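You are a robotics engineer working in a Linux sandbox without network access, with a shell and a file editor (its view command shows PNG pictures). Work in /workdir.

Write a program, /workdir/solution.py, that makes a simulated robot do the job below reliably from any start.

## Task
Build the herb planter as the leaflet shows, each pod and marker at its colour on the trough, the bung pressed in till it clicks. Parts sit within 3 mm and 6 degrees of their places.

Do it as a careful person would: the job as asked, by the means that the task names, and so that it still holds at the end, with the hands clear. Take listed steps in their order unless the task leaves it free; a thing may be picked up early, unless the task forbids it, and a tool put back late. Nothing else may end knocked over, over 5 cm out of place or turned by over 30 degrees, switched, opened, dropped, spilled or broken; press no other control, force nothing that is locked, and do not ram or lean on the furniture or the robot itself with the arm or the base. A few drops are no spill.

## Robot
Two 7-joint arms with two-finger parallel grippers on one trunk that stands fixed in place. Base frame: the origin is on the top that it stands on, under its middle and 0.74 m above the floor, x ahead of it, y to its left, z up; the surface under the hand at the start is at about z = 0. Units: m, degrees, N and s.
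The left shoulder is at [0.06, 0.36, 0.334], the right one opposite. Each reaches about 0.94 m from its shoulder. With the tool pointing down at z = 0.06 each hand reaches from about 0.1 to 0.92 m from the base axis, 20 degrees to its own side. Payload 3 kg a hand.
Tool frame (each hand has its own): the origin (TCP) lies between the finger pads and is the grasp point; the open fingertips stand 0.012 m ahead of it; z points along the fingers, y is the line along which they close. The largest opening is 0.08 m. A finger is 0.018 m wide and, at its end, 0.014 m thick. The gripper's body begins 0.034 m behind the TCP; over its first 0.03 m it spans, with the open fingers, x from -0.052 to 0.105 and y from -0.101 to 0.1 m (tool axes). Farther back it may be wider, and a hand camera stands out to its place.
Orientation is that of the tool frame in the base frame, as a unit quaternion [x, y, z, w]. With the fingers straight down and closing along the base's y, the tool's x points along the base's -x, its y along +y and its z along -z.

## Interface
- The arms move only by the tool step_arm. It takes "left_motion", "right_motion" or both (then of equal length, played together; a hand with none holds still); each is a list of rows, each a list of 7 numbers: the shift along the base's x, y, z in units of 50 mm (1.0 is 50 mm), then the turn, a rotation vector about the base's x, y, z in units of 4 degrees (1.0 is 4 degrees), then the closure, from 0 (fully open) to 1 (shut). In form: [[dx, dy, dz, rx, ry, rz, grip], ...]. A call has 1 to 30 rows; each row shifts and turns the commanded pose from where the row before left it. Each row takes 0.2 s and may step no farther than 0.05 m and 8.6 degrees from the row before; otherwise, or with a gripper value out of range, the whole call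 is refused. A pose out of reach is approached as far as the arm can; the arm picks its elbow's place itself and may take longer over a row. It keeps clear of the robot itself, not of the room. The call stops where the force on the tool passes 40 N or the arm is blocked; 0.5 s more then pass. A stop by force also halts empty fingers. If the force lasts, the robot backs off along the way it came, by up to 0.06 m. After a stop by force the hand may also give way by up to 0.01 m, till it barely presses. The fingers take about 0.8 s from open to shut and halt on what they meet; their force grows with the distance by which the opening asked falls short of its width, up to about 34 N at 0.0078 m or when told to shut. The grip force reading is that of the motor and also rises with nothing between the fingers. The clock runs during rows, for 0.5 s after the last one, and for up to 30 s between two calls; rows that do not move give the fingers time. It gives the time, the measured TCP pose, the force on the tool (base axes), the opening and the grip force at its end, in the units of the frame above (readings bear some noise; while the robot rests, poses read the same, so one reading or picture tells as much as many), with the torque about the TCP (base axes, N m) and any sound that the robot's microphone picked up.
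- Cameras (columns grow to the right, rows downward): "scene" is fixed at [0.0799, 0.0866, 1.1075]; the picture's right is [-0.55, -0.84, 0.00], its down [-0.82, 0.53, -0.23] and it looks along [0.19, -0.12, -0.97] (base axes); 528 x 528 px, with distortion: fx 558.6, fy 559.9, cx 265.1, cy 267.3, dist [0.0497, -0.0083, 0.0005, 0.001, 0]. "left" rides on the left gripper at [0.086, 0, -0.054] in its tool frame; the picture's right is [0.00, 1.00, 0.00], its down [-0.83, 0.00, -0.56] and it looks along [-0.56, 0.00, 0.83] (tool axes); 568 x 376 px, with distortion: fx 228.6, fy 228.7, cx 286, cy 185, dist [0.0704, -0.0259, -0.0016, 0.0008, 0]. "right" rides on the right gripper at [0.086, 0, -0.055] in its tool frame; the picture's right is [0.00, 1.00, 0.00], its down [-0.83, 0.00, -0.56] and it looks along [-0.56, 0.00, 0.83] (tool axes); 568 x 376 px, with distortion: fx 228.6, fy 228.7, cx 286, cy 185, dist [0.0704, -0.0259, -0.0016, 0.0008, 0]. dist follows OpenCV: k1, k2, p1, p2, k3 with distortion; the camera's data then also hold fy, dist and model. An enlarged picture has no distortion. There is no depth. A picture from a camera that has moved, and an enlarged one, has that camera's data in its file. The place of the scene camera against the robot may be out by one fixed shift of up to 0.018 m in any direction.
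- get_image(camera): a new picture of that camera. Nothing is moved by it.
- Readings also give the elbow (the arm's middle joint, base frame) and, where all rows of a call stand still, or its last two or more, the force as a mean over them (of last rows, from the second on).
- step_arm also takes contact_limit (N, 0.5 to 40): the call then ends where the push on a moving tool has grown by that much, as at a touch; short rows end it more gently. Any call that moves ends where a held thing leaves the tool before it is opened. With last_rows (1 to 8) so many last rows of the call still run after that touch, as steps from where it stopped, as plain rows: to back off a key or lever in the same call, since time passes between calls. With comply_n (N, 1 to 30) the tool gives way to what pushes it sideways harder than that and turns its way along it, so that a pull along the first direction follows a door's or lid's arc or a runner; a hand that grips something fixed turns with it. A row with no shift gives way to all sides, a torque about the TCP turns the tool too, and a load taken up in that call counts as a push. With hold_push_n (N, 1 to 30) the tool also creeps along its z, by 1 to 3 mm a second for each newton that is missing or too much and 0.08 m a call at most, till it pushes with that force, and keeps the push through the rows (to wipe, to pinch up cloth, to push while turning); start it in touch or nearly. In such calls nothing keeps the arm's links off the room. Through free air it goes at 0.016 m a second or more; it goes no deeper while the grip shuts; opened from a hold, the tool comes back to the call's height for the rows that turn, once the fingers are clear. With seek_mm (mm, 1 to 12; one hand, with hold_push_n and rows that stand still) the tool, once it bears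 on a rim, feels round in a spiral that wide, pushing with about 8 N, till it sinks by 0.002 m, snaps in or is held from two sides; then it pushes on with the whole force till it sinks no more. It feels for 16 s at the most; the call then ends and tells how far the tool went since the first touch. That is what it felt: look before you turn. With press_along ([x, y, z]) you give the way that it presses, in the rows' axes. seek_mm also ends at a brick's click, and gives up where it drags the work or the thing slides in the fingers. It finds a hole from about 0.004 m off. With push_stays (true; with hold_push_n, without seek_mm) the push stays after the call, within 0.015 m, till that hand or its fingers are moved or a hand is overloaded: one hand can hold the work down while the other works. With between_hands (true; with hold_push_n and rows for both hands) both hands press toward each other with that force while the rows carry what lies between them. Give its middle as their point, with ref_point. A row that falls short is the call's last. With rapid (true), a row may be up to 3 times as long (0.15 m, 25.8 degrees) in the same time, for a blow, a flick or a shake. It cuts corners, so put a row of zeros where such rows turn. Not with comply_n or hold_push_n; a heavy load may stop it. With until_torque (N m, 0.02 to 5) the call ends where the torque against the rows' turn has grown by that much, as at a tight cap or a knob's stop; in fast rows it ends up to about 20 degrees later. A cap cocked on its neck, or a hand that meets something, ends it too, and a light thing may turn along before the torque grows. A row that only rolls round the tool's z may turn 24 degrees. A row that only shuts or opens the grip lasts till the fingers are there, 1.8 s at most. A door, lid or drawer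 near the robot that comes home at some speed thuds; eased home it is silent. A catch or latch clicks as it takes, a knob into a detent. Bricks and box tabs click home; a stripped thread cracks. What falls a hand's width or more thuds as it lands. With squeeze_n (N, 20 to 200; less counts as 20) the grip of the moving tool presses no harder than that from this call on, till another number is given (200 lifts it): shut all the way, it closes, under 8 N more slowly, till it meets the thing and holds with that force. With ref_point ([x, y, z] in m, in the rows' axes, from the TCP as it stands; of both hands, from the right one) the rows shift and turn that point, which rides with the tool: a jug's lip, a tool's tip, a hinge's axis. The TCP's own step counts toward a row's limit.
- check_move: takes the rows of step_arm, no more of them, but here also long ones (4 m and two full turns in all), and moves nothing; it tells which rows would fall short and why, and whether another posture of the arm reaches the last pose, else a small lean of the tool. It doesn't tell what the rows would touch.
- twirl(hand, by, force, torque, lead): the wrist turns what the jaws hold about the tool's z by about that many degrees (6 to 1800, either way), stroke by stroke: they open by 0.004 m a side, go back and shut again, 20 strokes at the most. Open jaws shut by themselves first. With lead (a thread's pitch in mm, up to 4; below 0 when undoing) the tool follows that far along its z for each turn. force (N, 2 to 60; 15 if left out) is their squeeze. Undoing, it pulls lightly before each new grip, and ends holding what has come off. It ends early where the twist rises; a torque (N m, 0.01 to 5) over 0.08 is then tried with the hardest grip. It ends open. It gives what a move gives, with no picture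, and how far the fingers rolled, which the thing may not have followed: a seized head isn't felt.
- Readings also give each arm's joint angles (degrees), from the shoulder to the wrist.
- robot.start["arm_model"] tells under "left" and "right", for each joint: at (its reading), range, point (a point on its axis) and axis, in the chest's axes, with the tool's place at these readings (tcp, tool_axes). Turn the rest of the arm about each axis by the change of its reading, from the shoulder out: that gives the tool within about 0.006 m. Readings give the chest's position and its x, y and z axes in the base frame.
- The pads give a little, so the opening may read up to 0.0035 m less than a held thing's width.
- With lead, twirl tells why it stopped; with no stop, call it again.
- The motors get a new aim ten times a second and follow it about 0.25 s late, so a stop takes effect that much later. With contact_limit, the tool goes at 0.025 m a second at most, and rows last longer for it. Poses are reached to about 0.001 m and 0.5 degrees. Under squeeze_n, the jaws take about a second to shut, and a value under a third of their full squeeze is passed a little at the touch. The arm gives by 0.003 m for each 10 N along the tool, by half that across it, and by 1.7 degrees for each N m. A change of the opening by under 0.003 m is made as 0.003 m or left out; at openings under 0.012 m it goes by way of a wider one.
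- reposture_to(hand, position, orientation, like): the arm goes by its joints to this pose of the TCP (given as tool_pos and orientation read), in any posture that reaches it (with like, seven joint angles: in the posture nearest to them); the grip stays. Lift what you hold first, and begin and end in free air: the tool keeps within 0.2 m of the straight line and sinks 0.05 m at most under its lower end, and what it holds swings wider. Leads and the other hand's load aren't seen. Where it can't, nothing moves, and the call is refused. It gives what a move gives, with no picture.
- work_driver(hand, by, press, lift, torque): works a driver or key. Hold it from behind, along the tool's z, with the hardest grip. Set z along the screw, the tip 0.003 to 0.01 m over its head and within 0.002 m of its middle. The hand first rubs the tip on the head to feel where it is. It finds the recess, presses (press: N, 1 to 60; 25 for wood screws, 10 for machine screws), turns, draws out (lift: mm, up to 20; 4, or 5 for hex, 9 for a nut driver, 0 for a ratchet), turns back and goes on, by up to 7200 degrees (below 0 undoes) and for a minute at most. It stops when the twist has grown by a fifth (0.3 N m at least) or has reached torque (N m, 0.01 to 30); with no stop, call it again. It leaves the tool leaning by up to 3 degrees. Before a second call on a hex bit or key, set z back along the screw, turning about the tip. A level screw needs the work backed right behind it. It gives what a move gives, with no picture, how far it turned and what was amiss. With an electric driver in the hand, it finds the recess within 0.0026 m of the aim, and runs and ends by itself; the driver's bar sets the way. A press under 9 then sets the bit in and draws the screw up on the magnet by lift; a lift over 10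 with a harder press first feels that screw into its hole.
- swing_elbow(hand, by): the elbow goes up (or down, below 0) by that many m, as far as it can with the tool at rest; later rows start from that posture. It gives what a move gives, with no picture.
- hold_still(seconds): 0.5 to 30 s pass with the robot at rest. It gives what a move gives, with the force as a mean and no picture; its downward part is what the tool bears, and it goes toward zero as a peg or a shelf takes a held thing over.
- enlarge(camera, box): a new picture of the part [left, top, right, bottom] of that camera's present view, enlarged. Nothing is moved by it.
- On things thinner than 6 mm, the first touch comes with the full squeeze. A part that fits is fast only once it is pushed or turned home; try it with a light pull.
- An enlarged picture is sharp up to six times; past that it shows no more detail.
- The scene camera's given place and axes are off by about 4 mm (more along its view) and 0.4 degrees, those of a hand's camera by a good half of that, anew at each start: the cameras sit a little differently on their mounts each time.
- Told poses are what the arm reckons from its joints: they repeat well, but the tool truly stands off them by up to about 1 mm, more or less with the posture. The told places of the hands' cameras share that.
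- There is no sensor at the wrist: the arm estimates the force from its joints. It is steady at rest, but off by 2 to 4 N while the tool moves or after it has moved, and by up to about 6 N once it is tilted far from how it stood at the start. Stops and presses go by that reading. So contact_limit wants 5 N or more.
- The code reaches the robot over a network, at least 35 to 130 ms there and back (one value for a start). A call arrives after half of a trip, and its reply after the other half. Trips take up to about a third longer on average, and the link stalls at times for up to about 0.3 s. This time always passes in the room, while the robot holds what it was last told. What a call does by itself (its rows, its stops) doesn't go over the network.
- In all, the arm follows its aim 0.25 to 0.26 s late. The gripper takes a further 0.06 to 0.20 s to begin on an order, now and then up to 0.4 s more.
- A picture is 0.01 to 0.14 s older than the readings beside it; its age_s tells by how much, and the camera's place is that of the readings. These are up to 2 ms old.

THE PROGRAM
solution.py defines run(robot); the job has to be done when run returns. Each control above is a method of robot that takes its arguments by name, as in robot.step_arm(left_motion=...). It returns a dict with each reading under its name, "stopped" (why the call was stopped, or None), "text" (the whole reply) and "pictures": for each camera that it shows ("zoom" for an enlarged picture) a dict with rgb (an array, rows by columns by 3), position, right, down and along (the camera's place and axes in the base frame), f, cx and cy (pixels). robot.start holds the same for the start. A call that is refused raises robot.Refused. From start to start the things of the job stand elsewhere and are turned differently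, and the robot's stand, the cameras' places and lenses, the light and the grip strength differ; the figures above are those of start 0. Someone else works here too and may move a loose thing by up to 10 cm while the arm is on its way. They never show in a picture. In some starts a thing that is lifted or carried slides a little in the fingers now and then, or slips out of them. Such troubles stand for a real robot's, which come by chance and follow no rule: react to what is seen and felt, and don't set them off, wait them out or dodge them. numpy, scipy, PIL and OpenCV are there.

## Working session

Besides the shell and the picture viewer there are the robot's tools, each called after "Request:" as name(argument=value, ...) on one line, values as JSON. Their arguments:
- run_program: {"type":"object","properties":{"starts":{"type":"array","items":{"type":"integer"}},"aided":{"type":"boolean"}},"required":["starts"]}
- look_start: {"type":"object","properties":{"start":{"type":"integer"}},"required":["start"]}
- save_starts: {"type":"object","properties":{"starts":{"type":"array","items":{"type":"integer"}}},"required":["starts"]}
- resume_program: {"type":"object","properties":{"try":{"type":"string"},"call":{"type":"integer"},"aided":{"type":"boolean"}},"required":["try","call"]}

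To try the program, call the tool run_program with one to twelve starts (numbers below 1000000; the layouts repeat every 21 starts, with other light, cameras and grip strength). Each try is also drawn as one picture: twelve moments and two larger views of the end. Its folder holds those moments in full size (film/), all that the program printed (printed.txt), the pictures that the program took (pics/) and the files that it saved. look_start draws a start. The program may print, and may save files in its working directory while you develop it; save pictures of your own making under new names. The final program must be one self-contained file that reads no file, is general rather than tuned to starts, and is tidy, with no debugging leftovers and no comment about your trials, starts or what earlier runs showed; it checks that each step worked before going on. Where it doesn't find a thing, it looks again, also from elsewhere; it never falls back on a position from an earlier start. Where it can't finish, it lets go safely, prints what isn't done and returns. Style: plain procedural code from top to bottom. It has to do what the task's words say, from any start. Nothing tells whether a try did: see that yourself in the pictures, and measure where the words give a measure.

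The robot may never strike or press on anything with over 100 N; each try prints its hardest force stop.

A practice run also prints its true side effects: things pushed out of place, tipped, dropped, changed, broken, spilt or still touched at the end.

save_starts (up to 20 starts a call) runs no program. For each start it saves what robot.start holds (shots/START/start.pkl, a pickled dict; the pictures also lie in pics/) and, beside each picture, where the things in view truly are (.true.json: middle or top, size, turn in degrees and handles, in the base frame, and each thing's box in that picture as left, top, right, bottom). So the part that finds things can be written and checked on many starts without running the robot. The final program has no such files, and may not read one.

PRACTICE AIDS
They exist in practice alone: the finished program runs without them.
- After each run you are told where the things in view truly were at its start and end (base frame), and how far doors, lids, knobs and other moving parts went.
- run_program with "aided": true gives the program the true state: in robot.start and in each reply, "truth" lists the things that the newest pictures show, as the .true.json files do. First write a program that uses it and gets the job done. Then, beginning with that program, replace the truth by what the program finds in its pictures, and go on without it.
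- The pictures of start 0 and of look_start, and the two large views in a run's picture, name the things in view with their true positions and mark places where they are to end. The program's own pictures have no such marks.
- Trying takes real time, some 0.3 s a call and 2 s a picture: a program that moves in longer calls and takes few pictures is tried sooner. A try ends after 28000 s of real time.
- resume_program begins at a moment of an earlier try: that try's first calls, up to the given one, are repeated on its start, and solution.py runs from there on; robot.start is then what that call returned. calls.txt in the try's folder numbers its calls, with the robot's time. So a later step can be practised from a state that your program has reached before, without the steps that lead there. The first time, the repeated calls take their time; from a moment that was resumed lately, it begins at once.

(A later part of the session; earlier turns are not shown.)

View /workdir/dev/v.png

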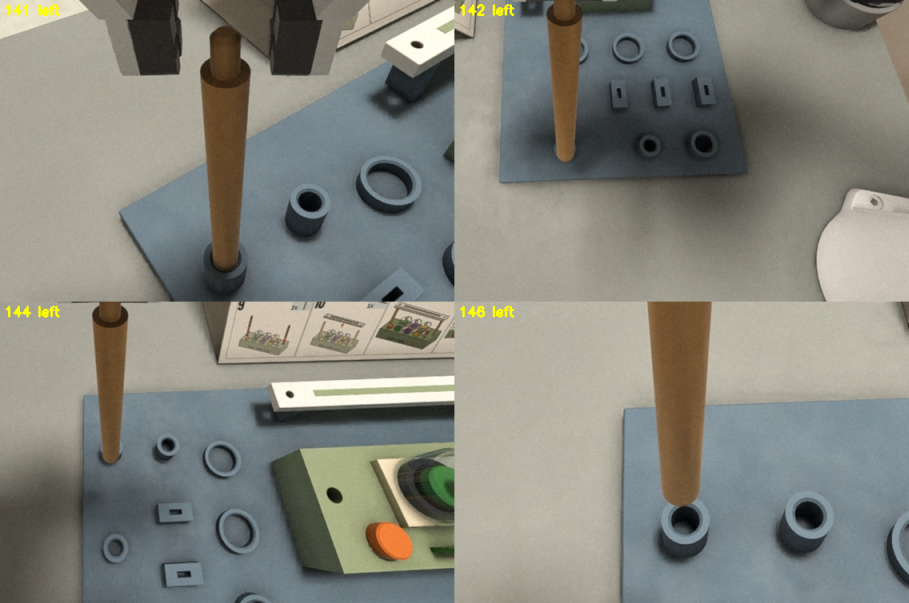

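```bash
cd /workdir && ls && wc -l src/*.py && cat src/40_move.py
```

```text
dev
pics
runs
shots
solution.py
src
start0
     7 src/00_head.py
   154 src/10_math.py
   131 src/20_parts.py
   103 src/25_scene.py
    81 src/30_kin.py
   155 src/32_clear.py
   171 src/40_move.py
    88 src/50_cam.py
    72 src/55_colour.py
   229 src/60_fit.py
   270 src/65_find.py
   279 src/70_plan.py
   121 src/75_survey.py
   361 src/80_handle.py
   110 src/90_run.py
  2332 total
# ---------------------------------------------------------------- moving

def note(reply):
    if 'left_tool_pos' in reply:
        now['readings'] = reply
        now['seen tool'] = {}
        now['heard'] += str(reply.get('heard', ''))
    return reply


def reading(hand, name):
    return np.array(now['readings'][hand + '_' + name], float)


def joints_of(hand):
    return reading(hand, 'joint angles')


def opening_of(hand):
    return 1000 * float(reading(hand, 'opening'))


def tool_of(hand):
    """The tool's pose; a picture taken since the last move tells it more finely than the readings."""
    if hand in now['seen tool']:
        return now['seen tool'][hand]
    return frame(1000 * reading(hand, 'tool_pos') + now['tool offset'][hand],
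                 Rotation.from_quat(reading(hand, 'orientation')).as_matrix())


def aim_of(hand):
    """The commanded pose, round which the tool scatters by some tenths of a mm and up to half a degree."""
    return shifted(now['aim'][hand], now['tool offset'][hand])


def check_held(hand, stopped):
    """Makes sure by the opening that a hand still has its part, if any. What has fallen near the trough may have
    knocked the parts that stand out of it, so these have to be checked again."""
    part = now['held'][hand]
    if part is None:
        return
    if 'left the tool' in (stopped or ''):
        note(now['robot'].hold_still(seconds=1.5))
    part['pose'] = tool_of(hand) @ part['in hand']
    if opening_of(hand) < part['width'] - (2 if part['width'] < 16 else part['width'] / 2):
        now['held'][hand] = None
        if distance(placed(now['trough'], TROUGH_WALLS), box_of(part) * [1, 1, 0]).min() < 40:
            for other in now['parts']:
                other['checked'] &= family(other['kind']) not in ('dome', 'marker', 'float', 'post')
        lose(part, 'has slipped out of the fingers')


def play(hand, rows, **options):
    """Runs rows of shifts and turns and keeps track of the commanded pose; gives the reason for a stop."""
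    rows = np.array(rows, float)
    rows[:, :3] = np.diff(rows[:, :3].cumsum(0).round(1), axis=0, prepend=0)
    for batch in np.split(rows, range(30, len(rows), 30)):
        motion = [[*(row[:3] / 50).tolist(), *(row[3:] / 4).tolist(), now['closure'][hand]] for row in batch]
        stopped = note(now['robot'].step_arm(**{hand + '_motion': motion}, **options))['stopped']
        path = [now['aim'][hand]]
        for step in np.repeat(batch / 8, 8, axis=0):
            path.append(frame(path[-1][:3, 3] + step[:3], turn(step[3:]) @ path[-1][:3, :3]))
        reached = shifted(tool_of(hand), -now['tool offset'][hand])
        nearest = min(path, key=lambda pose: np.linalg.norm((pose - reached)[:3, 3]))
        gave_way = 'measured' in (stopped or '') or 'hold_push_n' in options
        astray = gave_way or np.linalg.norm((nearest - reached)[:3, 3]) > 2
        now['aim'][hand] = reached if astray else nearest if stopped else path[-1]
        check_held(hand, stopped)
        if stopped:
            return stopped
    return None


def rows_to(start, end, stride):
    step = np.concatenate([end[:3, 3] - start[:3, 3], turn_between(start, end)])
    count = int(np.ceil(max(1, np.linalg.norm(step[:3]) / stride, np.linalg.norm(step[3:]) / 5)))
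    return [step / count] * count


def set_jaws(hand, opening, **options):
    now['closure'][hand] = float(np.clip(1 - opening / 80, 0, 1))
    return play(hand, [np.zeros(6)] * (5 if opening else 7), **options)


def scene_for(hand, other=None):
    """What a moving arm has to reckon with."""
    part = now['held'][hand]
    load = None if part is None else load_balls(part['kind'], part['in hand'])
    balls = [PALM_BALLS, finger_balls(opening_of(hand))]
    return {'solids': solids_around(part) + FENCE + haunts(), 'load': load,
            'other': joints_of(OTHER[hand]) if other is None else other,
            'balls': np.vstack(balls + ([] if load is None else [load]))}


def glide(hand, tools):
    """Takes the tool through some poses by rows."""
    stops = [now['aim'][hand], *tools]
    play(hand, [row for start, end in zip(stops, stops[1:]) for row in rows_to(start, end, 30)] + [np.zeros(6)] * 2)


def reposture(hand, joints):
    """Asks the robot to go to a posture by its joints; tells whether it agreed to."""
    pose = tool_at(hand, joints)
    try:
        reply = note(now['robot'].reposture_to(hand=hand, position=(pose[:3, 3] / 1000).tolist(), like=joints.tolist(),
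                                               orientation=Rotation.from_matrix(pose[:3, :3]).as_quat().tolist()))
    except now['robot'].Refused:
        return False
    now['aim'][hand] = shifted(tool_of(hand), -now['tool offset'][hand]) if reply['stopped'] else pose
    check_held(hand, reply['stopped'])
    return True


def swing(hand, joints, splits=5):
    """Goes to a posture in legs short enough for the tool to stay near a straight line and for the robot to agree;
    the shortest go by rows. Tells whether the arm got there."""
    start = joints_of(hand)
    tools = tool_at(hand, joint_line(start, joints))
    places = tools[:, :3, 3]
    chord = places[0] + np.linspace(0, 1, len(places))[:, None] * (places[-1] - places[0])
    straight = np.linalg.norm(places - chord, axis=1).max() < 150 and places[:, 2].min() > places[[0, -1], 2].min() - 30
    if not (straight and reposture(hand, joints)):
        if splits and np.abs(joints - start).max() > 12:
            return swing(hand, (start + joints) / 2, splits - 1) and swing(hand, joints, splits - 1)
        glide(hand, tools[::-3][::-1])
    elbows = link_frames(hand, [joints, joints_of(hand)])[2][:, :3, 3]
    return np.linalg.norm(tool_of(hand)[:3, 3] - places[-1]) < 6 and np.linalg.norm(elbows[0] - elbows[1]) < 90


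def miss_cost(hand, tools):
    """High for tool poses near those at which a hand has failed before."""
    marks = np.array([(0, 0, -150), (60, 0, 0)])
    aparts = [np.linalg.norm(carry(tools, marks) - carry(tool, marks), axis=-1).max(-1) for tool in now['missed'][hand]]
    return sum(30 * np.maximum(0, 1 - apart / 50) for apart in aparts)


def travel(hand, joints):
    """Goes to a posture through free air; the other arm makes way where it has to."""
    if np.abs(joints - joints_of(hand)).max() < 1:
        return True
    scene = scene_for(hand)
    in_the_way = self_gap(hand, joint_line(joints_of(hand), joints)[::2], scene['other'], scene['load']).min() < 90
    if in_the_way and joints is not REST and np.abs(scene['other'] - REST).max() > 10:
        travel(OTHER[hand], REST)
        scene = scene_for(hand)
    route = joint_route(hand, joints_of(hand), joints, scene)
    if route is not None and all(swing(hand, stop) for stop in route):
        return True
    now['missed'][hand].append(tool_at(hand, joints))
    return False


def best_posture(hand, poses, costs=None):
    """The handiest free posture that gives one of these tool poses, or None."""
    scene = scene_for(hand, other=REST)
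    poses = np.array(poses)
    costs = np.zeros(len(poses)) if costs is None else np.array(costs, float)
    costs = costs + miss_cost(hand, poses)
    free = ball_gap(scene['solids'], poses, scene['balls']) > 17
    options = [(postures(hand, pose, np.arange(-197.0, 108, 8)), cost) for pose, cost in zip(poses[free], costs[free])]
    if not options:
        return None
    joints = np.concatenate([found for found, _ in options])
    costs = np.concatenate([np.full(len(found), cost) for found, cost in options])
    costs = costs + posture_cost(hand, joints) + np.abs(joints - joints_of(hand)).max(-1) / 60
    joints = joints[np.argsort(costs)][:400]
    joints = joints[joint_room(joints) > 4]
    if not len(joints):
        return None
    joints = joints[arm_gap(hand, joints, scene['solids'], REST, scene['load']) > 17]
    return joints[0] if len(joints) else None
```

```bash
cd /workdir && cat src/90_run.py
```

```text
# ---------------------------------------------------------------- the job

MOST_GOES = 16


def steps_for(herbs):
    """The leaflet's steps in their order: the kind of part and its place on the trough."""
    pots = [(k * PITCH, 8) for k in (-1, 0, 1)]
    steps = [('plate', (0, 8)),
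             *[('basket', pot) for pot in pots],
             *[(herb + ' pod', pot) for herb, pot in zip(herbs, pots)],
             *[('dome', pot) for pot in pots],
             *[(herb + ' marker', (pot[0], -39)) for herb, pot in zip(herbs, pots)],
             ('bung', (-121, -30)), ('tube', (121, -30)), ('float', (121, -30)),
             *[('post', place) for place in POST_PLACES],
             ('bar', (0, 8))]
    return [{'kind': kind, 'place': place, 'spare': False, 'goes': 0} for kind, place in steps]


def parts_for(step):
    """The loose parts that could serve a step, after a search for any that have gone missing."""
    for part in lost_parts():
        if part['pose'] is None and not part['searches']:
            search(part)
    parts = [part for part in now['parts'] if part['kind'] == step['kind'] and part['seat'] is None]
    if all(part['pose'] is None for part in parts) and parts[0]['searches'] < 3:
        search(parts[0])
    if all(part['pose'] is None for part in parts):
        raise Setback('the %s is nowhere to be seen' % step['kind'])
    return [part for part in parts if part['pose'] is not None]


def move_part(plan):
    """Takes a part and puts it at its goal; if that fails three times, it is set down."""
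    part, hand, step = plan['part'], plan['hand'], plan['goal']['step']
    take(plan)
    for _ in range(3):
        if now['held'][hand]:
            attempt(put, hand, seat_goal(part, step) if step else plan['goal'])
    if now['held'][hand]:
        set_down(hand)


def bring_part(step):
    """Makes one move toward having a part at a step's seat, unless one has already fallen into place."""
    parts = parts_for(step)
    for part in parts:
        if sits_at(step, part['pose']):
            part.update(seat=step, checked=False)
            return
    plan = plan_step(step, parts)
    if plan is None:
        lose(parts[0], 'cannot be taken as it seems to lie')
    move_part(plan)


def parts_at(step):
    return [part for part in now['parts'] if part['seat'] is step]


def try_step(step):
    """One go at a step: brings a part if its seat is empty, and checks the one that is there."""
    if not parts_at(step):
        bring_part(step)
    for part in parts_at(step):
        if part['kind'] != 'bung':
            confirm(part)
        elif not any(attempt(press_home, part, push) or has_clicked() for push in BUNG_PUSHES):
            lose(part, 'does not go home')
        part['checked'] = True


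def build(steps):
    """Works on the first step that is not done, until none is left or one has had too many goes; gives those left."""
    while True:
        left = [step for step in steps if not any(part['checked'] for part in parts_at(step))]
        if not left or left[0]['goes'] == MOST_GOES:
            return left
        left[0]['goes'] += 1
        attempt(try_step, left[0])


def finish(left):
    """Frees and parks the hands, and tells what is left to do."""
    for hand in HANDS:
        if now['held'][hand]:
            attempt(set_down, hand)
        rise(hand)
        travel(hand, REST)
    print('Not done: %s.' % ', '.join(step['kind'] for step in left) if left else 'The planter is built.')


def begin(robot):
    now.clear()
    now.update({'robot': robot, 'trough': None, 'fixtures': UNSEEN, 'lens': robot.start['pictures'], 'heard': '',
                'missed': {hand: [] for hand in HANDS}, 'closure': dict.fromkeys(HANDS, 0),
                'held': dict.fromkeys(HANDS), 'tool offset': dict.fromkeys(HANDS, np.zeros(3))})
    now['parts'] = [{'kind': step['kind'], 'pose': None, 'last pose': None, 'seat': None, 'checked': False,
                     'bound for': None, 'has stuck': False, 'searches': 1, 'shifts': 0} for step in steps_for(HERBS)]
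    note(robot.start)
    now['aim'] = {hand: tool_of(hand) for hand in HANDS}


def run(robot):
    begin(robot)
    travel('right', REST)
    herbs = survey() or survey()
    if herbs is None:
        print('The trough or its labels could not be made out.')
    finish(build(steps_for(herbs)) if herbs else steps_for(HERBS))
```

```bash
cd /workdir && cat src/80_handle.py
```

```text
# ---------------------------------------------------------------- taking and placing

GENTLE_GRIP, FIRM_GRIP = 20, 200
TOUCH = 7
LIGHT_PUSH = 10
BUNG_PUSHES = (30, 35, 40)
SHUT_TIPS = 12.8
LOW_EYE = TOP + 55

# The plate's way in: how far its lowest corner is from its place along, across and up, and the plate's two tilts.
PLATE_WAY = [(2.5, 2.5, 10, 2, 7), (2.5, 2.5, 3, 2, 7), (-1.2, 2.5, 3, 2, 7), (-1.2, 2.5, 3, 0, 7),
             (-0.5, -1.4, 3, 0, 7), (-0.5, -1.4, 3, 0, 0), (-0.3, -0.5, 3, 0, 0)]


def go_to(hand, joints):
    there = travel(hand, joints)
    play(hand, [np.zeros(6)] * (1 if there else 5))
    if not there:
        raise Setback('the %s arm found no free way' % hand)


def come_down(hand, tool, way, height, leeway=0):
    """Lines the tool up with a pose where it is, then comes down along a way to a height over it, slowly at the end.
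    Gives how far above that height it has ended, as after a touch; some leeway may be allowed for that."""
    start = aim_of(hand)
    above = max(height, (start[:3, 3] - tool[:3, 3]) @ way)
    stops = [start] + [shifted(tool, way * level) for level in (above, min(above, max(height, 7)), height)]
    rows = [row for one, two, stride in zip(stops, stops[1:], (5, 4.5, 1.5)) for row in rows_to(one, two, stride)]
    play(hand, rows + [np.zeros(6)], contact_limit=TOUCH + 2)
    miss = (tool_of(hand) - stops[-1])[:3, 3]
    if np.linalg.norm(miss - way * np.clip(miss @ way, 0, leeway)) > 3.2:
        now['missed'][hand].append(tool)
        raise Setback('the %s hand was held up on its way down' % hand)
    return miss @ way


def rise(hand):
    """Takes a hand, with what it holds, straight up until it is clear of everything; after a stop it starts anew."""
    for _ in range(3):
        scene = scene_for(hand)
        tools = np.array([shifted(tool_of(hand), height * UP) for height in range(0, 260, 10)])
        clear = ball_gap(scene['solids'], tools, scene['balls']) > 19
        top = tools[clear.argmax() if clear.any() else 12]
        slow = shifted(tools[0], UP * min(18, top[2, 3] - tools[0][2, 3]))
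        if clear[0] or not play(hand, rows_to(tools[0], slow, 6) + rows_to(slow, top, 15) + [np.zeros(6)]):
            return


def refit(views, part, spreads):
    """Corrects a loose part's pose from close views. One that stood square is taken to stand so still, unless they
    speak against it; in its holder it cannot lean far. If the last view should show it and does not, it is lost."""
    kind, hiders = part['kind'], solids_around(part)
    if fit(views[-1:], kind, part['pose'], [[0.1] * 6], hiders)[2] < 20:
        return
    score, pose = rated(views, part, part['pose'], spreads)
    if score < SURE:
        other_score, other = best_rest(views, part, pose, (0, MAT_TOP, TOP))
        if other_score > max(SURE, 1.3 * score):
            score, pose = other_score, other
    score, pose = grounded(views, part, score, pose)
    if tilt_of(part['pose']) < 1 < tilt_of(pose):
        square = rated(views, part, part['pose'], [[*spread[:2], 1, 0.2, 0.2, spread[5]] for spread in spreads])
        homes = np.reshape(HOLDER_PLACES.get(family(kind), []), (-1, 3))
        in_holder = (np.linalg.norm(carry(now['mat'], homes) - square[1][:3, 3], axis=1) < 5).any()
        leans = not (in_holder and tilt_of(pose) > 6) and outdoes(views, kind, pose, square[1], hiders)
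        if square[0] > LIKELY and not leans:
            score, pose = square
    if min(score, fit(views[-1:], kind, pose, [[0.5] * 6], hiders, slack=0.5)[0]) < 0.8 * LIKELY:
        lose(part, 'is not where it was')
    part['pose'] = levelled(kind, pose)


def take(plan):
    """Looks at a part from above, then from nearer, grips it and lifts it."""
    part, hand, hold = plan['part'], plan['hand'], plan['hold']
    kind = part['kind']
    set_jaws(hand, hold['width'] + SPARE_OPENING)
    go_to(hand, plan['joints'])
    pose, way, views = plan['pose'], unit((plan['top'] - plan['tool'])[:3, 3]), []
    for height, spreads in ((24, [[6, 6, 2, 5, 5, 8], [2, 2, 1.5, 4, 4, 3]]), (0, [[1.5, 1.5, 1.5, 3, 3, 2]])):
        views.append(close_up(hand, box_of(part), 6 + height / 2))
        refit(views, part, spreads)
        pose = spun_like(kind, part['pose'], pose)
        tool = pose @ hold['tool']
        balls = np.vstack([PALM_BALLS, finger_balls(opening_of(hand))])
        if np.linalg.norm((tool - plan['tool'])[:3, 3]) > 12 or ball_gap(solids_around(part), tool, balls) < -1.5:
            raise Setback('the %s has to be taken another way' % kind)
        if come_down(hand, tool, way, height, hold['leeway']) > 0.8 and not height:
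            play(hand, [np.append(0.8 * way, np.zeros(3)), np.zeros(6)])
    for squeeze in (GENTLE_GRIP, FIRM_GRIP) if kind in ('bar', 'post', 'bung') else (GENTLE_GRIP,):
        set_jaws(hand, 0, squeeze_n=squeeze)
    if not -4 < opening_of(hand) - hold['width'] < 2:
        set_jaws(hand, max(opening_of(hand), hold['width']) + SPARE_OPENING)
        now['missed'][hand].append(tool)
        raise Setback('the fingers did not close on the %s' % kind)
    in_hand = inverse(tool_of(hand)) @ pose
    in_hand[1, 3] -= carry(in_hand, hold['tool'][:3, 3])[1]
    part.update({'in hand': in_hand, 'gripped': in_hand, 'hold': hold, 'width': opening_of(hand),
                 'bound for': plan['goal']['step'], 'has stuck': False})
    now['held'][hand] = part
    rise(hand)


def look_in_hand(hand, views):
    """Measures how the part sits in the fingers: as it was gripped, unless the pictures show that it has slid or,
    beyond that, turned."""
    part, tool = now['held'][hand], tool_of(hand)
    kind, hiders, gripped = part['kind'], things_around(part), tool @ part['gripped']
    close = [0.8, 0.6, 0.8, 0.6, 0.5, 0.6]
    _, pose, _ = fit(views, kind, gripped, [close], hiders, tool, 0.15)
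    for spreads in ([[2, 0.6, 3.5, 0.6, 0.5, 0.6], close], [[4, 1, 5, 2, 10, 3], [1.5, 0.6, 1.5, 1, 3, 1]]):
        _, rival, _ = best_of([fit(views, kind, shifted(gripped, -drop * UP), spreads, hiders, tool, 0.15)
                               for drop in (1, 6, 12)])
        if outdoes(views, kind, rival, pose, hiders):
            pose, part['gripped'] = rival, inverse(tool) @ rival
    part.update({'pose': pose, 'in hand': inverse(tool) @ pose})


def track_trough(views, part):
    """Corrects the trough's pose from close views round a part; tells whether they show it. The farther it seems to
    have moved, the better the match has to be."""
    hiders = [solid for other in now['parts'] if other['pose'] is not None
              for solid in placed(other['pose'], solids_of(other['kind']))]
    pivot = frame([*part['pose'][:2, 3], TOP], now['trough'][:3, :3])
    spreads = [[3, 3, 1, 0.1, 0.1, 1], [0.7, 0.7, 0.7, 0.1, 0.1, 0.3]]
    score, pose, seen = fit(views, 'trough', now['trough'], spreads, hiders, pivot, 0.15)
    moved = np.linalg.norm(carry(pose, corners_of('trough')) - carry(now['trough'], corners_of('trough')), axis=1).max()
    if score > LIKELY + min(moved, 4.5) / 20 and seen > 12:
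        set_trough(pose)
        return True
    return False


def look_at_trough(hand, views):
    """Gives how the trough's pose has changed, by some views or else by a wider one. If it has gone from its place,
    it is sought anew."""
    before, part = now['trough'], now['held'][hand]
    if not (track_trough(views, part) or track_trough([close_up(hand, carry(before, corners_of('trough')))], part)):
        regain_trough(hand)
        raise Setback('the trough was not where it had been')
    return now['trough'] @ inverse(before)


def peer_from(hand, offset):
    """Measures the trough from a little way off, where it shows better, and comes back; gives how it has changed."""
    row = np.append(offset, np.zeros(3)) / 4
    play(hand, [row] * 4 + [np.zeros(6)] * 2)
    change = look_at_trough(hand, [])
    play(hand, [-row] * 4 + [np.zeros(6)] * 2)
    return change


def eye_height(hand):
    return (tool_of(hand) @ MOUNT[hand])[2, 3]


def line_up(hand, pose, step):
    """Looks at the held part and its seat, comes down to just over the rim, and looks again until the part stands
    square over it. Gives the part's pose at the seat as it is seen from there. The bar hides its seat, and a camera
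    that is nearly level with the trough's top cannot tell where a seat is, so these look from elsewhere first."""
    part = now['held'][hand]
    kind, planned = part['kind'], part['in hand']
    depth = depth_of(kind) if step else 0
    if step and kind == 'bar':
        pose = peer_from(hand, -55 * now['trough'][:3, 1]) @ pose
    elif step and eye_height(hand) < LOW_EYE + 3:
        pose = peer_from(hand, (LOW_EYE + 45 - eye_height(hand)) * UP) @ pose
    for look in range(4):
        views = [close_up(hand, box_of(part))]
        seat_shows = step and kind != 'bar' and eye_height(hand) > LOW_EYE
        if seat_shows:
            mouth = [(x, y, depth + z) for x in (-30, 30) for y in (-30, 30) for z in (0, 20)]
            views.append(close_up(hand, carry(pose, mouth)))
        look_in_hand(hand, views)
        if seat_shows:
            pose = look_at_trough(hand, views) @ pose
        if np.linalg.norm(turn_between(planned, part['in hand'])) > 6:
            raise Setback('the %s has turned in the fingers' % kind)
        pose = spun_like(kind, pose, part['pose'])
        askew = np.linalg.norm(turn_between(part['pose'], pose))
        if look and askew < 0.3 + 0.15 * look and np.linalg.norm((pose - part['pose'])[:2, 3]) < 2:
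            break
        come_down(hand, pose @ inverse(part['in hand']), UP, depth + 5)
    return pose


def sink(hand, place):
    """Takes the TCP over a place, then down to it until it touches, slowly at both ends; gives how far short it is."""
    start = aim_of(hand)
    over = frame([*place[:2], start[2, 3]], start[:3, :3])
    way = max(0, start[2, 3] - place[2] + 1.5)
    stops = [shifted(over, -UP * depth) for depth in (0, min(9, way), max(min(9, way), way - 6), way)]
    rows = rows_to(start, over, 2)
    for upper, lower, stride in zip(stops, stops[1:], (1, 3.5, 1)):
        rows += rows_to(upper, lower, stride)
    play(hand, rows + [np.zeros(6)], contact_limit=TOUCH)
    return tool_of(hand)[2, 3] - place[2]


def tuck_in(hand, pose):
    """Gets the plate, which has hardly any play, past the rim: a corner dips in first, then an end and a side are
    slid to their walls and laid level. Gives the TCP's place for the plate's seat."""
    in_hand = now['held'][hand]['in hand']
    sides = np.sign([inverse(in_hand)[0, 3], inverse(in_hand)[1, 0], 1])
    corner, tools = corners_of('plate')[-1] * sides * [1, 1, 0], [aim_of(hand)]
    for along, across, up, pitch, roll in PLATE_WAY:
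        tipped = frame(corner + sides * [-along, -across, up], rot(1, sides[0] * pitch) @ rot(0, -sides[1] * roll))
        tools.append(pose @ tipped @ frame(-corner) @ inverse(in_hand))
    rows = [row for one, two in zip(tools, tools[1:]) for row in rows_to(one, two, 1)]
    if play(hand, rows + [np.zeros(6)], contact_limit=2 * TOUCH):
        raise Setback('the plate has caught on the rim')
    return tools[-1][:3, 3] - PLATE_WAY[-1][2] * UP


def insert(hand, place, short):
    """Lowers the held part into its seat. Where it catches, it is pushed a little and, unless it is the plate, which
    would jam, it feels round. One that stops well inside for a second time may have slid in the fingers, and is left
    for a look to judge."""
    part = now['held'][hand]
    kind, depth = part['kind'], depth_of(part['kind'])
    usual = (short + 1.5, short + max(2, depth / 7))
    wanted, allowed = {'plate': (0.6, 0.6), 'bung': (depth - 2, depth - 2)}.get(kind, usual)
    if part['has stuck']:
        allowed = max(allowed, 0.4 * depth)
    left = sink(hand, place)
    if left > wanted:
        play(hand, [np.zeros(6)] * 6, hold_push_n=LIGHT_PUSH, press_along=[0, 0, -1])
        left = sink(hand, np.append(aim_of(hand)[:2, 3], place[2]))
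    if left > allowed and kind != 'plate':
        play(hand, [np.zeros(6)] * 3, hold_push_n=LIGHT_PUSH, seek_mm=3, press_along=[0, 0, -1])
        left = sink(hand, np.append(aim_of(hand)[:2, 3], place[2]))
    if left > allowed:
        part['has stuck'] = True
        raise Setback('the %s stuck %.0f mm short of its seat' % (kind, left))


def let_go(hand):
    part = now['held'][hand]
    set_jaws(hand, part['width'] + SPARE_OPENING)
    now['held'][hand] = None
    rise(hand)
    part['pose'] = levelled(part['kind'], settled(part))


def put(hand, goal):
    """Carries the held part over its goal, lines it up, lowers it until it sits, and lets go."""
    part, step = now['held'][hand], goal['step']
    kind = part['kind']
    holds = [{'tool': inverse(part['in hand']), 'width': part['width']}]
    if np.abs(carry(part['hold']['tool'] @ part['in hand'], corners_of(kind)) - corners_of(kind)).max() < 3:
        holds.append(part['hold'])
    stances = (stance(hand, part, ways_to_put(part, hold, goal), joints_of(hand)) for hold in holds)
    chosen = next(filter(None, stances), None)
    if chosen is None:
        raise Setback('the %s cannot be put there as it is held' % kind)
    go_to(hand, chosen['joints'])
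    short = chosen['pose'][2, 3] - seat_pose(step)[2, 3] if step else 0
    pose = line_up(hand, shifted(chosen['pose'], -short * UP), step)
    place = pose[:3, 3] - tool_of(hand)[:3, :3] @ part['in hand'][:3, 3]
    now['heard'], part['bound for'] = '', step
    if step:
        insert(hand, tuck_in(hand, pose) if kind == 'plate' else place, short)
    else:
        sink(hand, place)
    let_go(hand)
    part['shifts'] += 1
    if step:
        part.update(pose=levelled(kind, pose), seat=None if step['spare'] else step, checked=False)


def carry_to_spot(hand):
    """Takes the held part over a free spot, turning it only about the vertical."""
    part = now['held'][hand]
    middle = box_of(part).mean(0)
    tools = [frame([*spot[:2], middle[2]], rot(2, yaw)) @ shifted(tool_of(hand), -middle)
             for spot in free_spots(part, 5) for yaw in range(0, 360, 30)]
    joints = best_posture(hand, tools) if tools else None
    if joints is not None:
        go_to(hand, joints)


def set_down(hand):
    """Frees a hand of its part on a free spot: in one of the ways that it can rest, or failing that as it is held."""
    part = now['held'][hand]
    for tilt in sorted(RESTS[family(part['kind'])], key=lambda rest: abs(rest - tilt_of(part['pose']))):
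        for goal in resting_goals(part, tilt) if now['held'][hand] else []:
            if now['held'][hand]:
                attempt(put, hand, goal)
    if now['held'][hand]:
        attempt(carry_to_spot, hand)
    if now['held'][hand]:
        part['bound for'] = None
        sink(hand, tool_of(hand)[:3, 3] - UP * (box_of(part)[:, 2].min() + 5))
        let_go(hand)
        lose(part, 'has been set down as it was held')


def attempt(action, *arguments):
    """Gives an action's result, or None after a setback, from which the hands back off."""
    try:
        return action(*arguments)
    except Setback as setback:
        print('Setback: %s.' % setback)
    for hand in HANDS:
        attempt(rise, hand)
    return None


def has_clicked():
    return 'snap' in now['heard'] or 'click' in now['heard']


def press_home(part, push):
    """Presses the bung with the shut fingertips until it clicks or, unheard, stands no higher than when it is home."""
    head = corners_of('bung')[-1, 2] + SHUT_TIPS
    ways = ways_to_take(part, {'tool': frame([0, 0, head + depth_of('bung') + 2], DOWN), 'width': -SPARE_OPENING})
    stances = {hand: stance(hand, part, ways, joints_of(hand)) for hand in HANDS}
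    chosen = cheapest(dict(option, hand=hand) for hand, option in stances.items() if option)
    if chosen is None:
        raise Setback('the bung cannot be reached')
    hand, home = chosen['hand'], np.append(chosen['tool'][:2, 3], SEAT_HEIGHTS['bung'][0] + head)
    set_jaws(hand, 0, squeeze_n=GENTLE_GRIP)
    go_to(hand, chosen['joints'])
    come_down(hand, chosen['tool'], UP, 3)
    sink(hand, home)
    play(hand, [[0, 0, -1, 0, 0, 0]] * 26, contact_limit=push)
    left = tool_of(hand)[2, 3] - home[2]
    rise(hand)
    if not has_clicked() and abs(left) > 1.5:
        raise Setback('the bung has not clicked home')
    return True


def seated_pose(views, part):
    """How well some views show a part that has been put on its seat, and its pose there."""
    track_trough(views, part)
    kind, hiders = part['kind'], solids_around(part)
    seated = fit(views, kind, part['pose'], [[1.2, 1.2, 1.2, 1.5, 1.5, 1]], hiders)
    spreads = [[4, 4, 5, 7, 7, 2], [1.5, 1.5, 1.5, 2, 2, 1]]
    loose = best_of([fit(views, kind, shifted(part['pose'], height * UP), spreads, hiders) for height in (0, 7, 14)])
    score, pose, seen = loose if outdoes(views, kind, loose[1], seated[1], hiders) else seated
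    return score * min(1, seen / 20), pose


def confirm(part):
    """Checks in a picture that a part sits at its seat, and from other sides as well if there is doubt, if it has
    stuck before, or if it is the bar, whose far end does not show from where it was let go."""
    hands = sorted(HANDS, key=lambda hand: np.linalg.norm((tool_of(hand) - part['pose'])[:3, 3]))
    score, pose = seated_pose([close_up(hands[0], box_of(part), 25)], part)
    views, more = [], views_round(part, hands)
    fewest = 2 if part['has stuck'] else 1 if part['kind'] == 'bar' else 0
    for count in range(3):
        if score > SURE and sits_at(part['seat'], pose) and count >= fewest:
            return
        views += islice(more, 1)
        score, pose = seated_pose(views, part)
    if score < (SURE + LIKELY) / 2:
        lose(part, 'does not show at its seat')
    if not sits_at(part['seat'], pose):
        part.update(pose=levelled(part['kind'], pose), seat=None)
        raise Setback('the %s does not sit right' % part['kind'])
```

```bash
cd /workdir && cat src/75_survey.py && cat src/20_parts.py && cat src/25_scene.py
```

```text
# ---------------------------------------------------------------- looking round

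# The hand, the point that it looks at (in the mat's frame), and the bearing, slant and distance of its view.
VIEWPOINTS = [('left', (0, 20, 40), 0, 42, 340), ('left', (-60, 0, 40), -90, 12, 400),
              ('left', (-200, -30, 40), 180, 15, 390), ('right', (250, 0, 40), 0, 25, 400),
              ('right', (290, 0, 40), 70, 8, 420), ('right', (40, 0, 40), 100, 30, 380),
              ('right', (230, -20, 40), 180, 15, 400)]
MORE_VIEWPOINTS = [('right', (0, -50, 30), 15, 45, 300), ('right', (150, -170, 0), -150, 10, 340),
                   ('left', (-280, 0, 30), 20, 25, 360), ('left', (-120, -160, 0), 160, 10, 340),
                   ('right', (400, 30, 0), -40, 20, 380), ('left', (0, 110, 30), -90, 0, 330)]
LEDGES = (SEAT_HEIGHTS['post'][0], TOP, SEAT_HEIGHTS['dome'][0])
SEARCH_ORDER = ['plate', 'bar', 'post', 'float', 'tube', 'pod', 'marker', 'bung', 'dome', 'basket']


def views_from(hand, target, bearing, slant, reach):
    return wide_views(hand) if aim_camera(hand, np.array(target, float), bearing, slant, reach) else []


def views_over_mat(hand, target, *sight):
    return views_from(hand, carry(now['mat'], target), *sight)


def locate_lost(views, floors):
    kinds = dict.fromkeys(part['kind'] for part in lost_parts())
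    for kind in sorted(kinds, key=lambda kind: SEARCH_ORDER.index(family(kind))):
        locate(views, [part for part in lost_parts() if part['kind'] == kind], floors)


def sight_trough(hands):
    """Looks down from high up, with one hand after the other, until the trough is seen; gives the views and it."""
    views = []
    for hand, (target, bearing) in zip(hands, (((330, -90, 30), 0), ((330, 60, 30), -60), ((330, -240, 30), 60))):
        views += views_from(hand, target, bearing, 5, 470)
        trough = find_trough(views) if views else None
        if trough is not None:
            return views, trough
    return views, None


def survey():
    """Finds the trough, the leaflet and the parts, and gives the order of the herbs' labels; None if that fails."""
    now.update({'trough': None, 'fixtures': UNSEEN, 'ruled out': [], 'camera fix': dict.fromkeys(HANDS, np.eye(4)),
                'colour cast': dict.fromkeys(HANDS, np.zeros(2))})
    for part in now['parts']:
        part['pose'] = None
    views, trough = sight_trough(('left', 'left', 'right'))
    if trough is None:
        return None
    now['mat'] = trough
    for viewpoint in VIEWPOINTS:
        views += views_over_mat(*viewpoint)
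    balance_colours(views, trough)
    now['mat'] = now['trough'] = calibrate(views, trough)
    balance_colours(views, now['trough'])
    fixtures = placed(now['mat'], GROUND + HOLDERS) + [find_leaflet(views)]
    for viewpoint in MORE_VIEWPOINTS + [None]:
        now['fixtures'] = fixtures
        locate_lost(views, (0, MAT_TOP))
        herbs = read_labels(views)
        if viewpoint is None or (herbs and not lost_parts()):
            return herbs
        now['fixtures'] = fixtures + UNSEEN[:2]
        views += views_over_mat(*viewpoint)


def regain_trough(hand):
    """Finds the trough anew after it has been moved."""
    _, trough = sight_trough([hand] * 3)
    if trough is None:
        raise Setback('the trough is nowhere to be seen')
    set_trough(trough @ frame(axes=rot(2, 180 * (trough[:3, 0] @ now['trough'][:3, 0] < 0))))


def hands_for(spot):
    """The hands, the one on the side of a spot first."""
    return HANDS if spot[1] > now['mat'][1, 3] else HANDS[::-1]


def examine(part):
    """Looks closely at a part that has been seen from afar; if it is not there after all, that place is ruled out."""
    middle = box_of(part).mean(0)
    views = list(islice(views_round(part, hands_for(middle)), 2))
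    if not views:
        return True
    score, pose = grounded(views, part, *best_rest(views, part, part['pose'], (0, MAT_TOP) + LEDGES))
    if credible(views, part, score, pose):
        part['pose'] = levelled(part['kind'], pose)
        return True
    now['ruled out'].append((part['kind'], middle))
    part['pose'] = None
    return False


def find_lost(views, floors):
    """Looks in some views for the lost parts and examines what it finds, a few times over if that proves wrong."""
    for _ in range(3):
        lost = lost_parts()
        locate_lost(views, floors)
        if all([examine(part) for part in lost if part['pose'] is not None]):
            return


def search(part):
    """Looks for a lost part: round the place where it was last seen, then everywhere."""
    last = part['last pose']
    spot = carry(now['mat'], [0, 0, 0]) if last is None else carry(last, middle_of(part['kind']))
    spot[2] = 30
    near, far = hands_for(spot)
    inward = -90 if near == 'left' else 90
    sights = [(near, spot, inward, 5, 340), (near, spot, 0, 25, 340), (near, spot, 180, 15, 340),
              (far, spot, -inward, 15, 380)]
    sights += [(hand, carry(now['mat'], target), *sight) for hand, target, *sight in VIEWPOINTS + MORE_VIEWPOINTS]
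    views, now['ruled out'] = [], []
    part['searches'] += 1
    for count, sight in enumerate(sights, 1):
        views += views_from(*sight)
        for floors in ((0, MAT_TOP), LEDGES) if count in (2, 4, 8, 11, len(sights)) and views else ():
            find_lost(views, floors)
            if part['pose'] is not None:
                return True
    return False
# ---------------------------------------------------------------- the kit

HERBS = ('green', 'purple', 'yellow')
TOP = 72.0
MAT_TOP = 10.0
PITCH = 66.0
POST_PLACES = [(148, 8), (-148, 8)]


def slab(length, width, bottom, top, x=0, y=0):
    return box([x - length / 2, y - width / 2, bottom], [x + length / 2, y + width / 2, top])


def hole(radius, height, x=0, y=0):
    return 'mark', drum(radius, height - 0.02, height + 0.02, x, y)


# Each kind of part as coloured pieces, standing upright on its own origin. A mark is drawn on a face.
PIECES = {
    'trough': [('trough', slab(330, 105, TOP - 0.1, TOP)), ('mark', slab(200.7, 58.7, TOP, TOP + 0.02, 0, 8)),
               hole(7.18, TOP, -148, 8), hole(7.18, TOP, 148, 8),
               hole(10.9, TOP, -121, -30), hole(10.07, TOP, 121, -30),
               *[('mark', slab(12.5, 4.5, TOP, TOP + 0.02, k * PITCH, -39)) for k in (-1, 0, 1)]],
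    'plate': [('cream', slab(199.8, 57.6, 0, 15))] + [hole(21.4, z, k * PITCH) for k in (-1, 0, 1) for z in (0, 15)],
    'basket': [('black', drum(25.9, 47, 55)), ('black', drum(16.95, 0, 47, top_radius=21)), hole(19.45, 55)],
    'dome': [('cream', drum(8, 39, 51.6)), ('cream', drum(8, 51.6, 53, top_radius=6.5)), ('clear', drum(29.5, 0, 34)),
             ('clear', drum(29.5, 34, 39, top_radius=24))],
    'bung': [('orange', drum(13.75, 8, 19.6)), ('orange', drum(13.75, 19.6, 20.6, top_radius=12.75)),
             ('orange', drum(10.6, 1.5, 8)), ('orange', drum(9.1, 0, 1.5, top_radius=10.6))],
    'tube': [('teal', drum(7.2, 0, 84)), ('glass', drum(9.8, 0.3, 83.7))],
    'float': [('red', drum(6.3, 80.2, 100)), ('red', drum(4.1, 78, 80.2, top_radius=6.3)), ('red', drum(2.4, 22, 78)),
              ('white', drum(6.7, 1, 22)), ('white', drum(5.7, 0, 1, top_radius=6.7))],
    'post': [('wood', drum(7, 2, 158)), ('wood', drum(5.5, 0, 2, top_radius=7)), ('wood', drum(4, 158, 168.5)),
             ('wood', drum(4, 168.5, 170, top_radius=2.7))],
    'bar': [('white', slab(330, 32, 0, 13)), ('mark', slab(240, 8, 13.4, 13.42)),
            *[hole(4.57, z, x) for x in (-148, 148) for z in (0, 13)]],
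}
for herb in HERBS:
    PIECES[herb + ' pod'] = [(herb, drum(17.4, 54, 62)), (herb, drum(17.4, 62, 63, top_radius=16.3)),
                             ('brown', drum(17.38, 43, 54)), ('brown', drum(13.6, 1, 43, top_radius=17.38)),
                             ('brown', drum(12.5, 0, 1, top_radius=13.6))]
    PIECES[herb + ' marker'] = [(herb, slab(33.8, 3.5, 16.25, 45.8)), (herb, slab(12, 3.5, 0.2, 16.25))]


def solids_of(kind):
    return [solid for colour, solid in PIECES[kind] if colour != 'mark']


@lru_cache(None)
def corners_of(kind):
    """The corners of the box that just holds a part."""
    halves = [(at[:3, 3], size if shape == 'box' else np.array([size[:2].max(), size[:2].max(), size[2]]))
              for shape, at, size in solids_of(kind)]
    ends = np.min([middle - half for middle, half in halves], 0), np.max([middle + half for middle, half in halves], 0)
    return np.array([[ends[i][0], ends[j][1], ends[k][2]] for i in (0, 1) for j in (0, 1) for k in (0, 1)])


def middle_of(kind):
    return corners_of(kind).mean(0)


def span_of(kind):
    return np.ptp(corners_of(kind), axis=0).max()


# The mat, the stands of the lamp bar, the holders and what stands in them, in the frame of the trough as it is found.
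GROUND = [box([-400, -141, -5], [385, 158, MAT_TOP])] + [slab(14, 24, 10, 48, u, 117.3) for u in (-125, 125)]
HOLDERS = [drum(13, 10, 28, -290, 72), drum(13, 10, 28, -355, 72),
           drum(12, 10, 28, -355, -28), drum(15, 10, 28, -355, -93),
           *[slab(42, 14, 10, 27, -290, v) for v in (2, -53, -108)],
           *[drum(22, 10, 19, -225, v) for v in (-92.5, -17.5, 57.5)]]
HOLDER_PLACES = {'post': [(-290, 72, 10), (-355, 72, 10)], 'float': [(-355, -28, 10)], 'tube': [(-355, -93, 10)],
                 'marker': [(-290, v, 11) for v in (2, -53, -108)], 'bar': [(0, 117.3, 49)]}
TROUGH_WALLS = [box([-165, -52.5, 0], [165, -21.4, TOP]), box([-165, 37.4, 0], [165, 52.5, TOP]), slab(330, 105, 0, 18),
                box([-165, -52.5, 0], [-100.4, 52.5, TOP]), box([100.4, -52.5, 0], [165, 52.5, TOP])]

# Where each kind belongs on the trough (the height of its bottom) and the height of the rim that it has to pass.
SEAT_HEIGHTS = {'plate': (66, TOP), 'basket': (35, 81), 'pod': (39, 90), 'dome': (81, 102), 'marker': (56, TOP),
                'bung': (64, TOP), 'tube': (18, TOP), 'float': (18, 102), 'post': (18, TOP), 'bar': (176, 188)}

# The tilts at which each kind can come to rest.
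RESTS = {'plate': [0, 90], 'basket': [0, 80, 180], 'pod': [0, 84, 180], 'dome': [0, 90, 139], 'marker': [0, 90],
         'bung': [0, 61, 90, 180], 'tube': [0, 90], 'float': [0, 90], 'post': [0, 90], 'bar': [0, 90, 180]}


def family(kind):
    return kind.split()[-1]


def nearest_rest(kind, tilt):
    return min(RESTS[family(kind)], key=lambda rest: abs(rest - tilt))


def depth_of(kind):
    """How far a part goes down from the rim to its seat."""
    bottom, rim = SEAT_HEIGHTS[family(kind)]
    return rim - bottom


def is_round(kind):
    return solids_of(kind)[0][0] == 'drum'


@lru_cache(None)
def surface_of(kind, spacing=5.0):
    """Points all over a part's surface."""
    clouds = []
    for shape, at, size in solids_of(kind):
        steps = [np.linspace(-1, 1, int(2 * half / spacing) + 2) for half in size]
        if shape == 'box':
            cloud = np.stack(np.meshgrid(*steps), -1).reshape(-1, 3)
            cloud = cloud[np.abs(cloud).max(1) == 1] * size
        else:
            around = np.linspace(0, 2 * np.pi, 4 * int(1.5 * size[0] / spacing + 2), endpoint=False)
            rings = [(np.interp(z, [-1, 1], size[:2]), z * size[2]) for z in steps[2]]
            rings += [(share * size[k], z * size[2]) for k, z in enumerate((-1, 1)) for share in (0.3, 0.65)]
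            cloud = np.array([(r * np.cos(a), r * np.sin(a), z) for r, z in rings for a in around])
        clouds.append(carry(at, cloud))
    return np.vstack(clouds)


def tilt_of(pose):
    return angle(pose[..., :3, 2], UP)


def resting(kind, tilt, yaw, spot):
    """A part's pose with its middle over a spot and its lowest point at the spot's height."""
    axes = rot(2, yaw) @ rot(0, tilt)
    place = np.array(spot, float) - axes @ middle_of(kind)
    place[2] = spot[2] - (surface_of(kind) @ axes[2]).min()
    return frame(place, axes)
# ---------------------------------------------------------------- what stands where

# What is known at the moment: the robot's last readings, the hands' state and the things' poses.
now = {}

# The robot's own fixed parts, the table, and the space below, beyond and above that travelling arms stay out of.
BODY = ([box([-160, -35, 90], [82, 35, 150]), drum(52, 0, 100), box([-400, -35, 100], [30, 35, 450]),
         box([-400, -50, 450], [-40, 50, 1100])]
        + [solid for y in (-360, 360) for solid in (drum(78, 0, 145, 60, y), box([-100, y - 92, 0], [76, y + 92, 14]))])
TABLE = box([-400, -1200, -100], [1000, 1200, 0])
FENCE = [box([100, -700, 0], [700, 500, 76]), box([790, -1200, 0], [1300, 1200, 1500]),
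         box([-400, -1200, 920], [1300, 1200, 1500])]

# Room left for the kit and the leaflet until they have been seen. The leaflet is always the last of the fixtures.
UNSEEN = [box([140, -600, 0], [520, 400, 110]), box([320, 80, 0], [460, 400, 185]),
          box([520, -450, 0], [800, 300, 200]), box([570, -450, 0], [800, 300, 320])]


class Setback(Exception):
    """Something did not go as planned, and the step has to be tried afresh."""


def things_around(part=None):
    """The trough and the parts whose places are known, but for one, as solids."""
    solids = [] if now['trough'] is None else placed(now['trough'], TROUGH_WALLS)
    for other in now['parts']:
        if other is not part and other['pose'] is not None:
            solids += placed(other['pose'], solids_of(other['kind']))
    return solids


def leaflet_solids():
    return now['fixtures'][-1:]


def solids_around(part=None):
    return [TABLE] + BODY + now['fixtures'] + things_around(part)


def lost_parts():
    return [part for part in now['parts'] if part['pose'] is None]


def haunts():
    """The columns of space in which the lost parts were last seen."""
    clouds = [carry(part['last pose'], corners_of(part['kind'])) for part in lost_parts()
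              if part['last pose'] is not None]
    return [box([*(cloud.min(0)[:2] - 5), 0], np.minimum(cloud.max(0) + 5, [1e4, 1e4, 190])) for cloud in clouds]


def box_of(part):
    return carry(part['pose'], corners_of(part['kind']))


def lose(part, why):
    part.update({'last pose': part['pose'], 'pose': None, 'seat': None, 'searches': 0})
    raise Setback('the %s %s' % (part['kind'], why))


def support_gap(part, pose):
    """How far a part in this pose floats over what could bear it; negative where it sinks in. In the opening that
    it was bound for, it can be at any height."""
    if part['bound for']:
        x, y, z = (pose - seat_pose(part['bound for']))[:3, 3]
        if np.hypot(x, y) < 10 and -4 < z < depth_of(part['kind']) and tilt_of(pose) < 30:
            return 0
    bearers = [TABLE] + BODY + placed(now['mat'], GROUND) + leaflet_solids() + things_around(part)
    cores = [at[:3, 3] for _, at, _ in solids_of(part['kind'])]
    return distance(bearers, carry(pose, np.vstack([surface_of(part['kind']), cores])), 30).min()


def settled(part):
    """The pose in which a part that has been let go comes to rest."""
    kind, pose = part['kind'], part['pose']
    tilt = nearest_rest(kind, tilt_of(pose))
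    axes = tip_onto(pose[:3, 2], rot(2, heading(pose[:3, 2])) @ rot(1, tilt) @ UP) @ pose[:3, :3]
    rest = frame(carry(pose, middle_of(kind)) - axes @ middle_of(kind), axes)
    return shifted(rest, -UP * support_gap(part, rest))


def seat_pose(step):
    return now['trough'] @ frame([*step['place'], SEAT_HEIGHTS[family(step['kind'])][0]])


def sits_at(step, pose):
    """Whether a part in this pose has both of its ends at a step's seat, as nearly as the cameras can tell."""
    kind, on_seat = step['kind'], inverse(seat_pose(step)) @ pose
    ends = np.outer([0, 1], [0, 0, corners_of(kind)[-1, 2]]) if is_round(kind) else corners_of(kind)
    misses = [np.linalg.norm(carry(on_seat, ends @ rot(2, half_turn)) - ends, axis=1) for half_turn in (0, 180)]
    return tilt_of(on_seat) < 5 and any(miss.mean() < 3.5 and miss.max() < 6 for miss in misses)


def load_balls(kind, in_hand):
    points = carry(in_hand, surface_of(kind, 11.0))
    return np.hstack([points, np.full((len(points), 1), 2.0)])


def set_trough(pose):
    """Notes the trough's pose; the parts that sit on it go along."""
    for part in now['parts']:
        if part['seat'] is not None:
            part['pose'] = pose @ inverse(now['trough']) @ part['pose']
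    now['trough'] = pose
```

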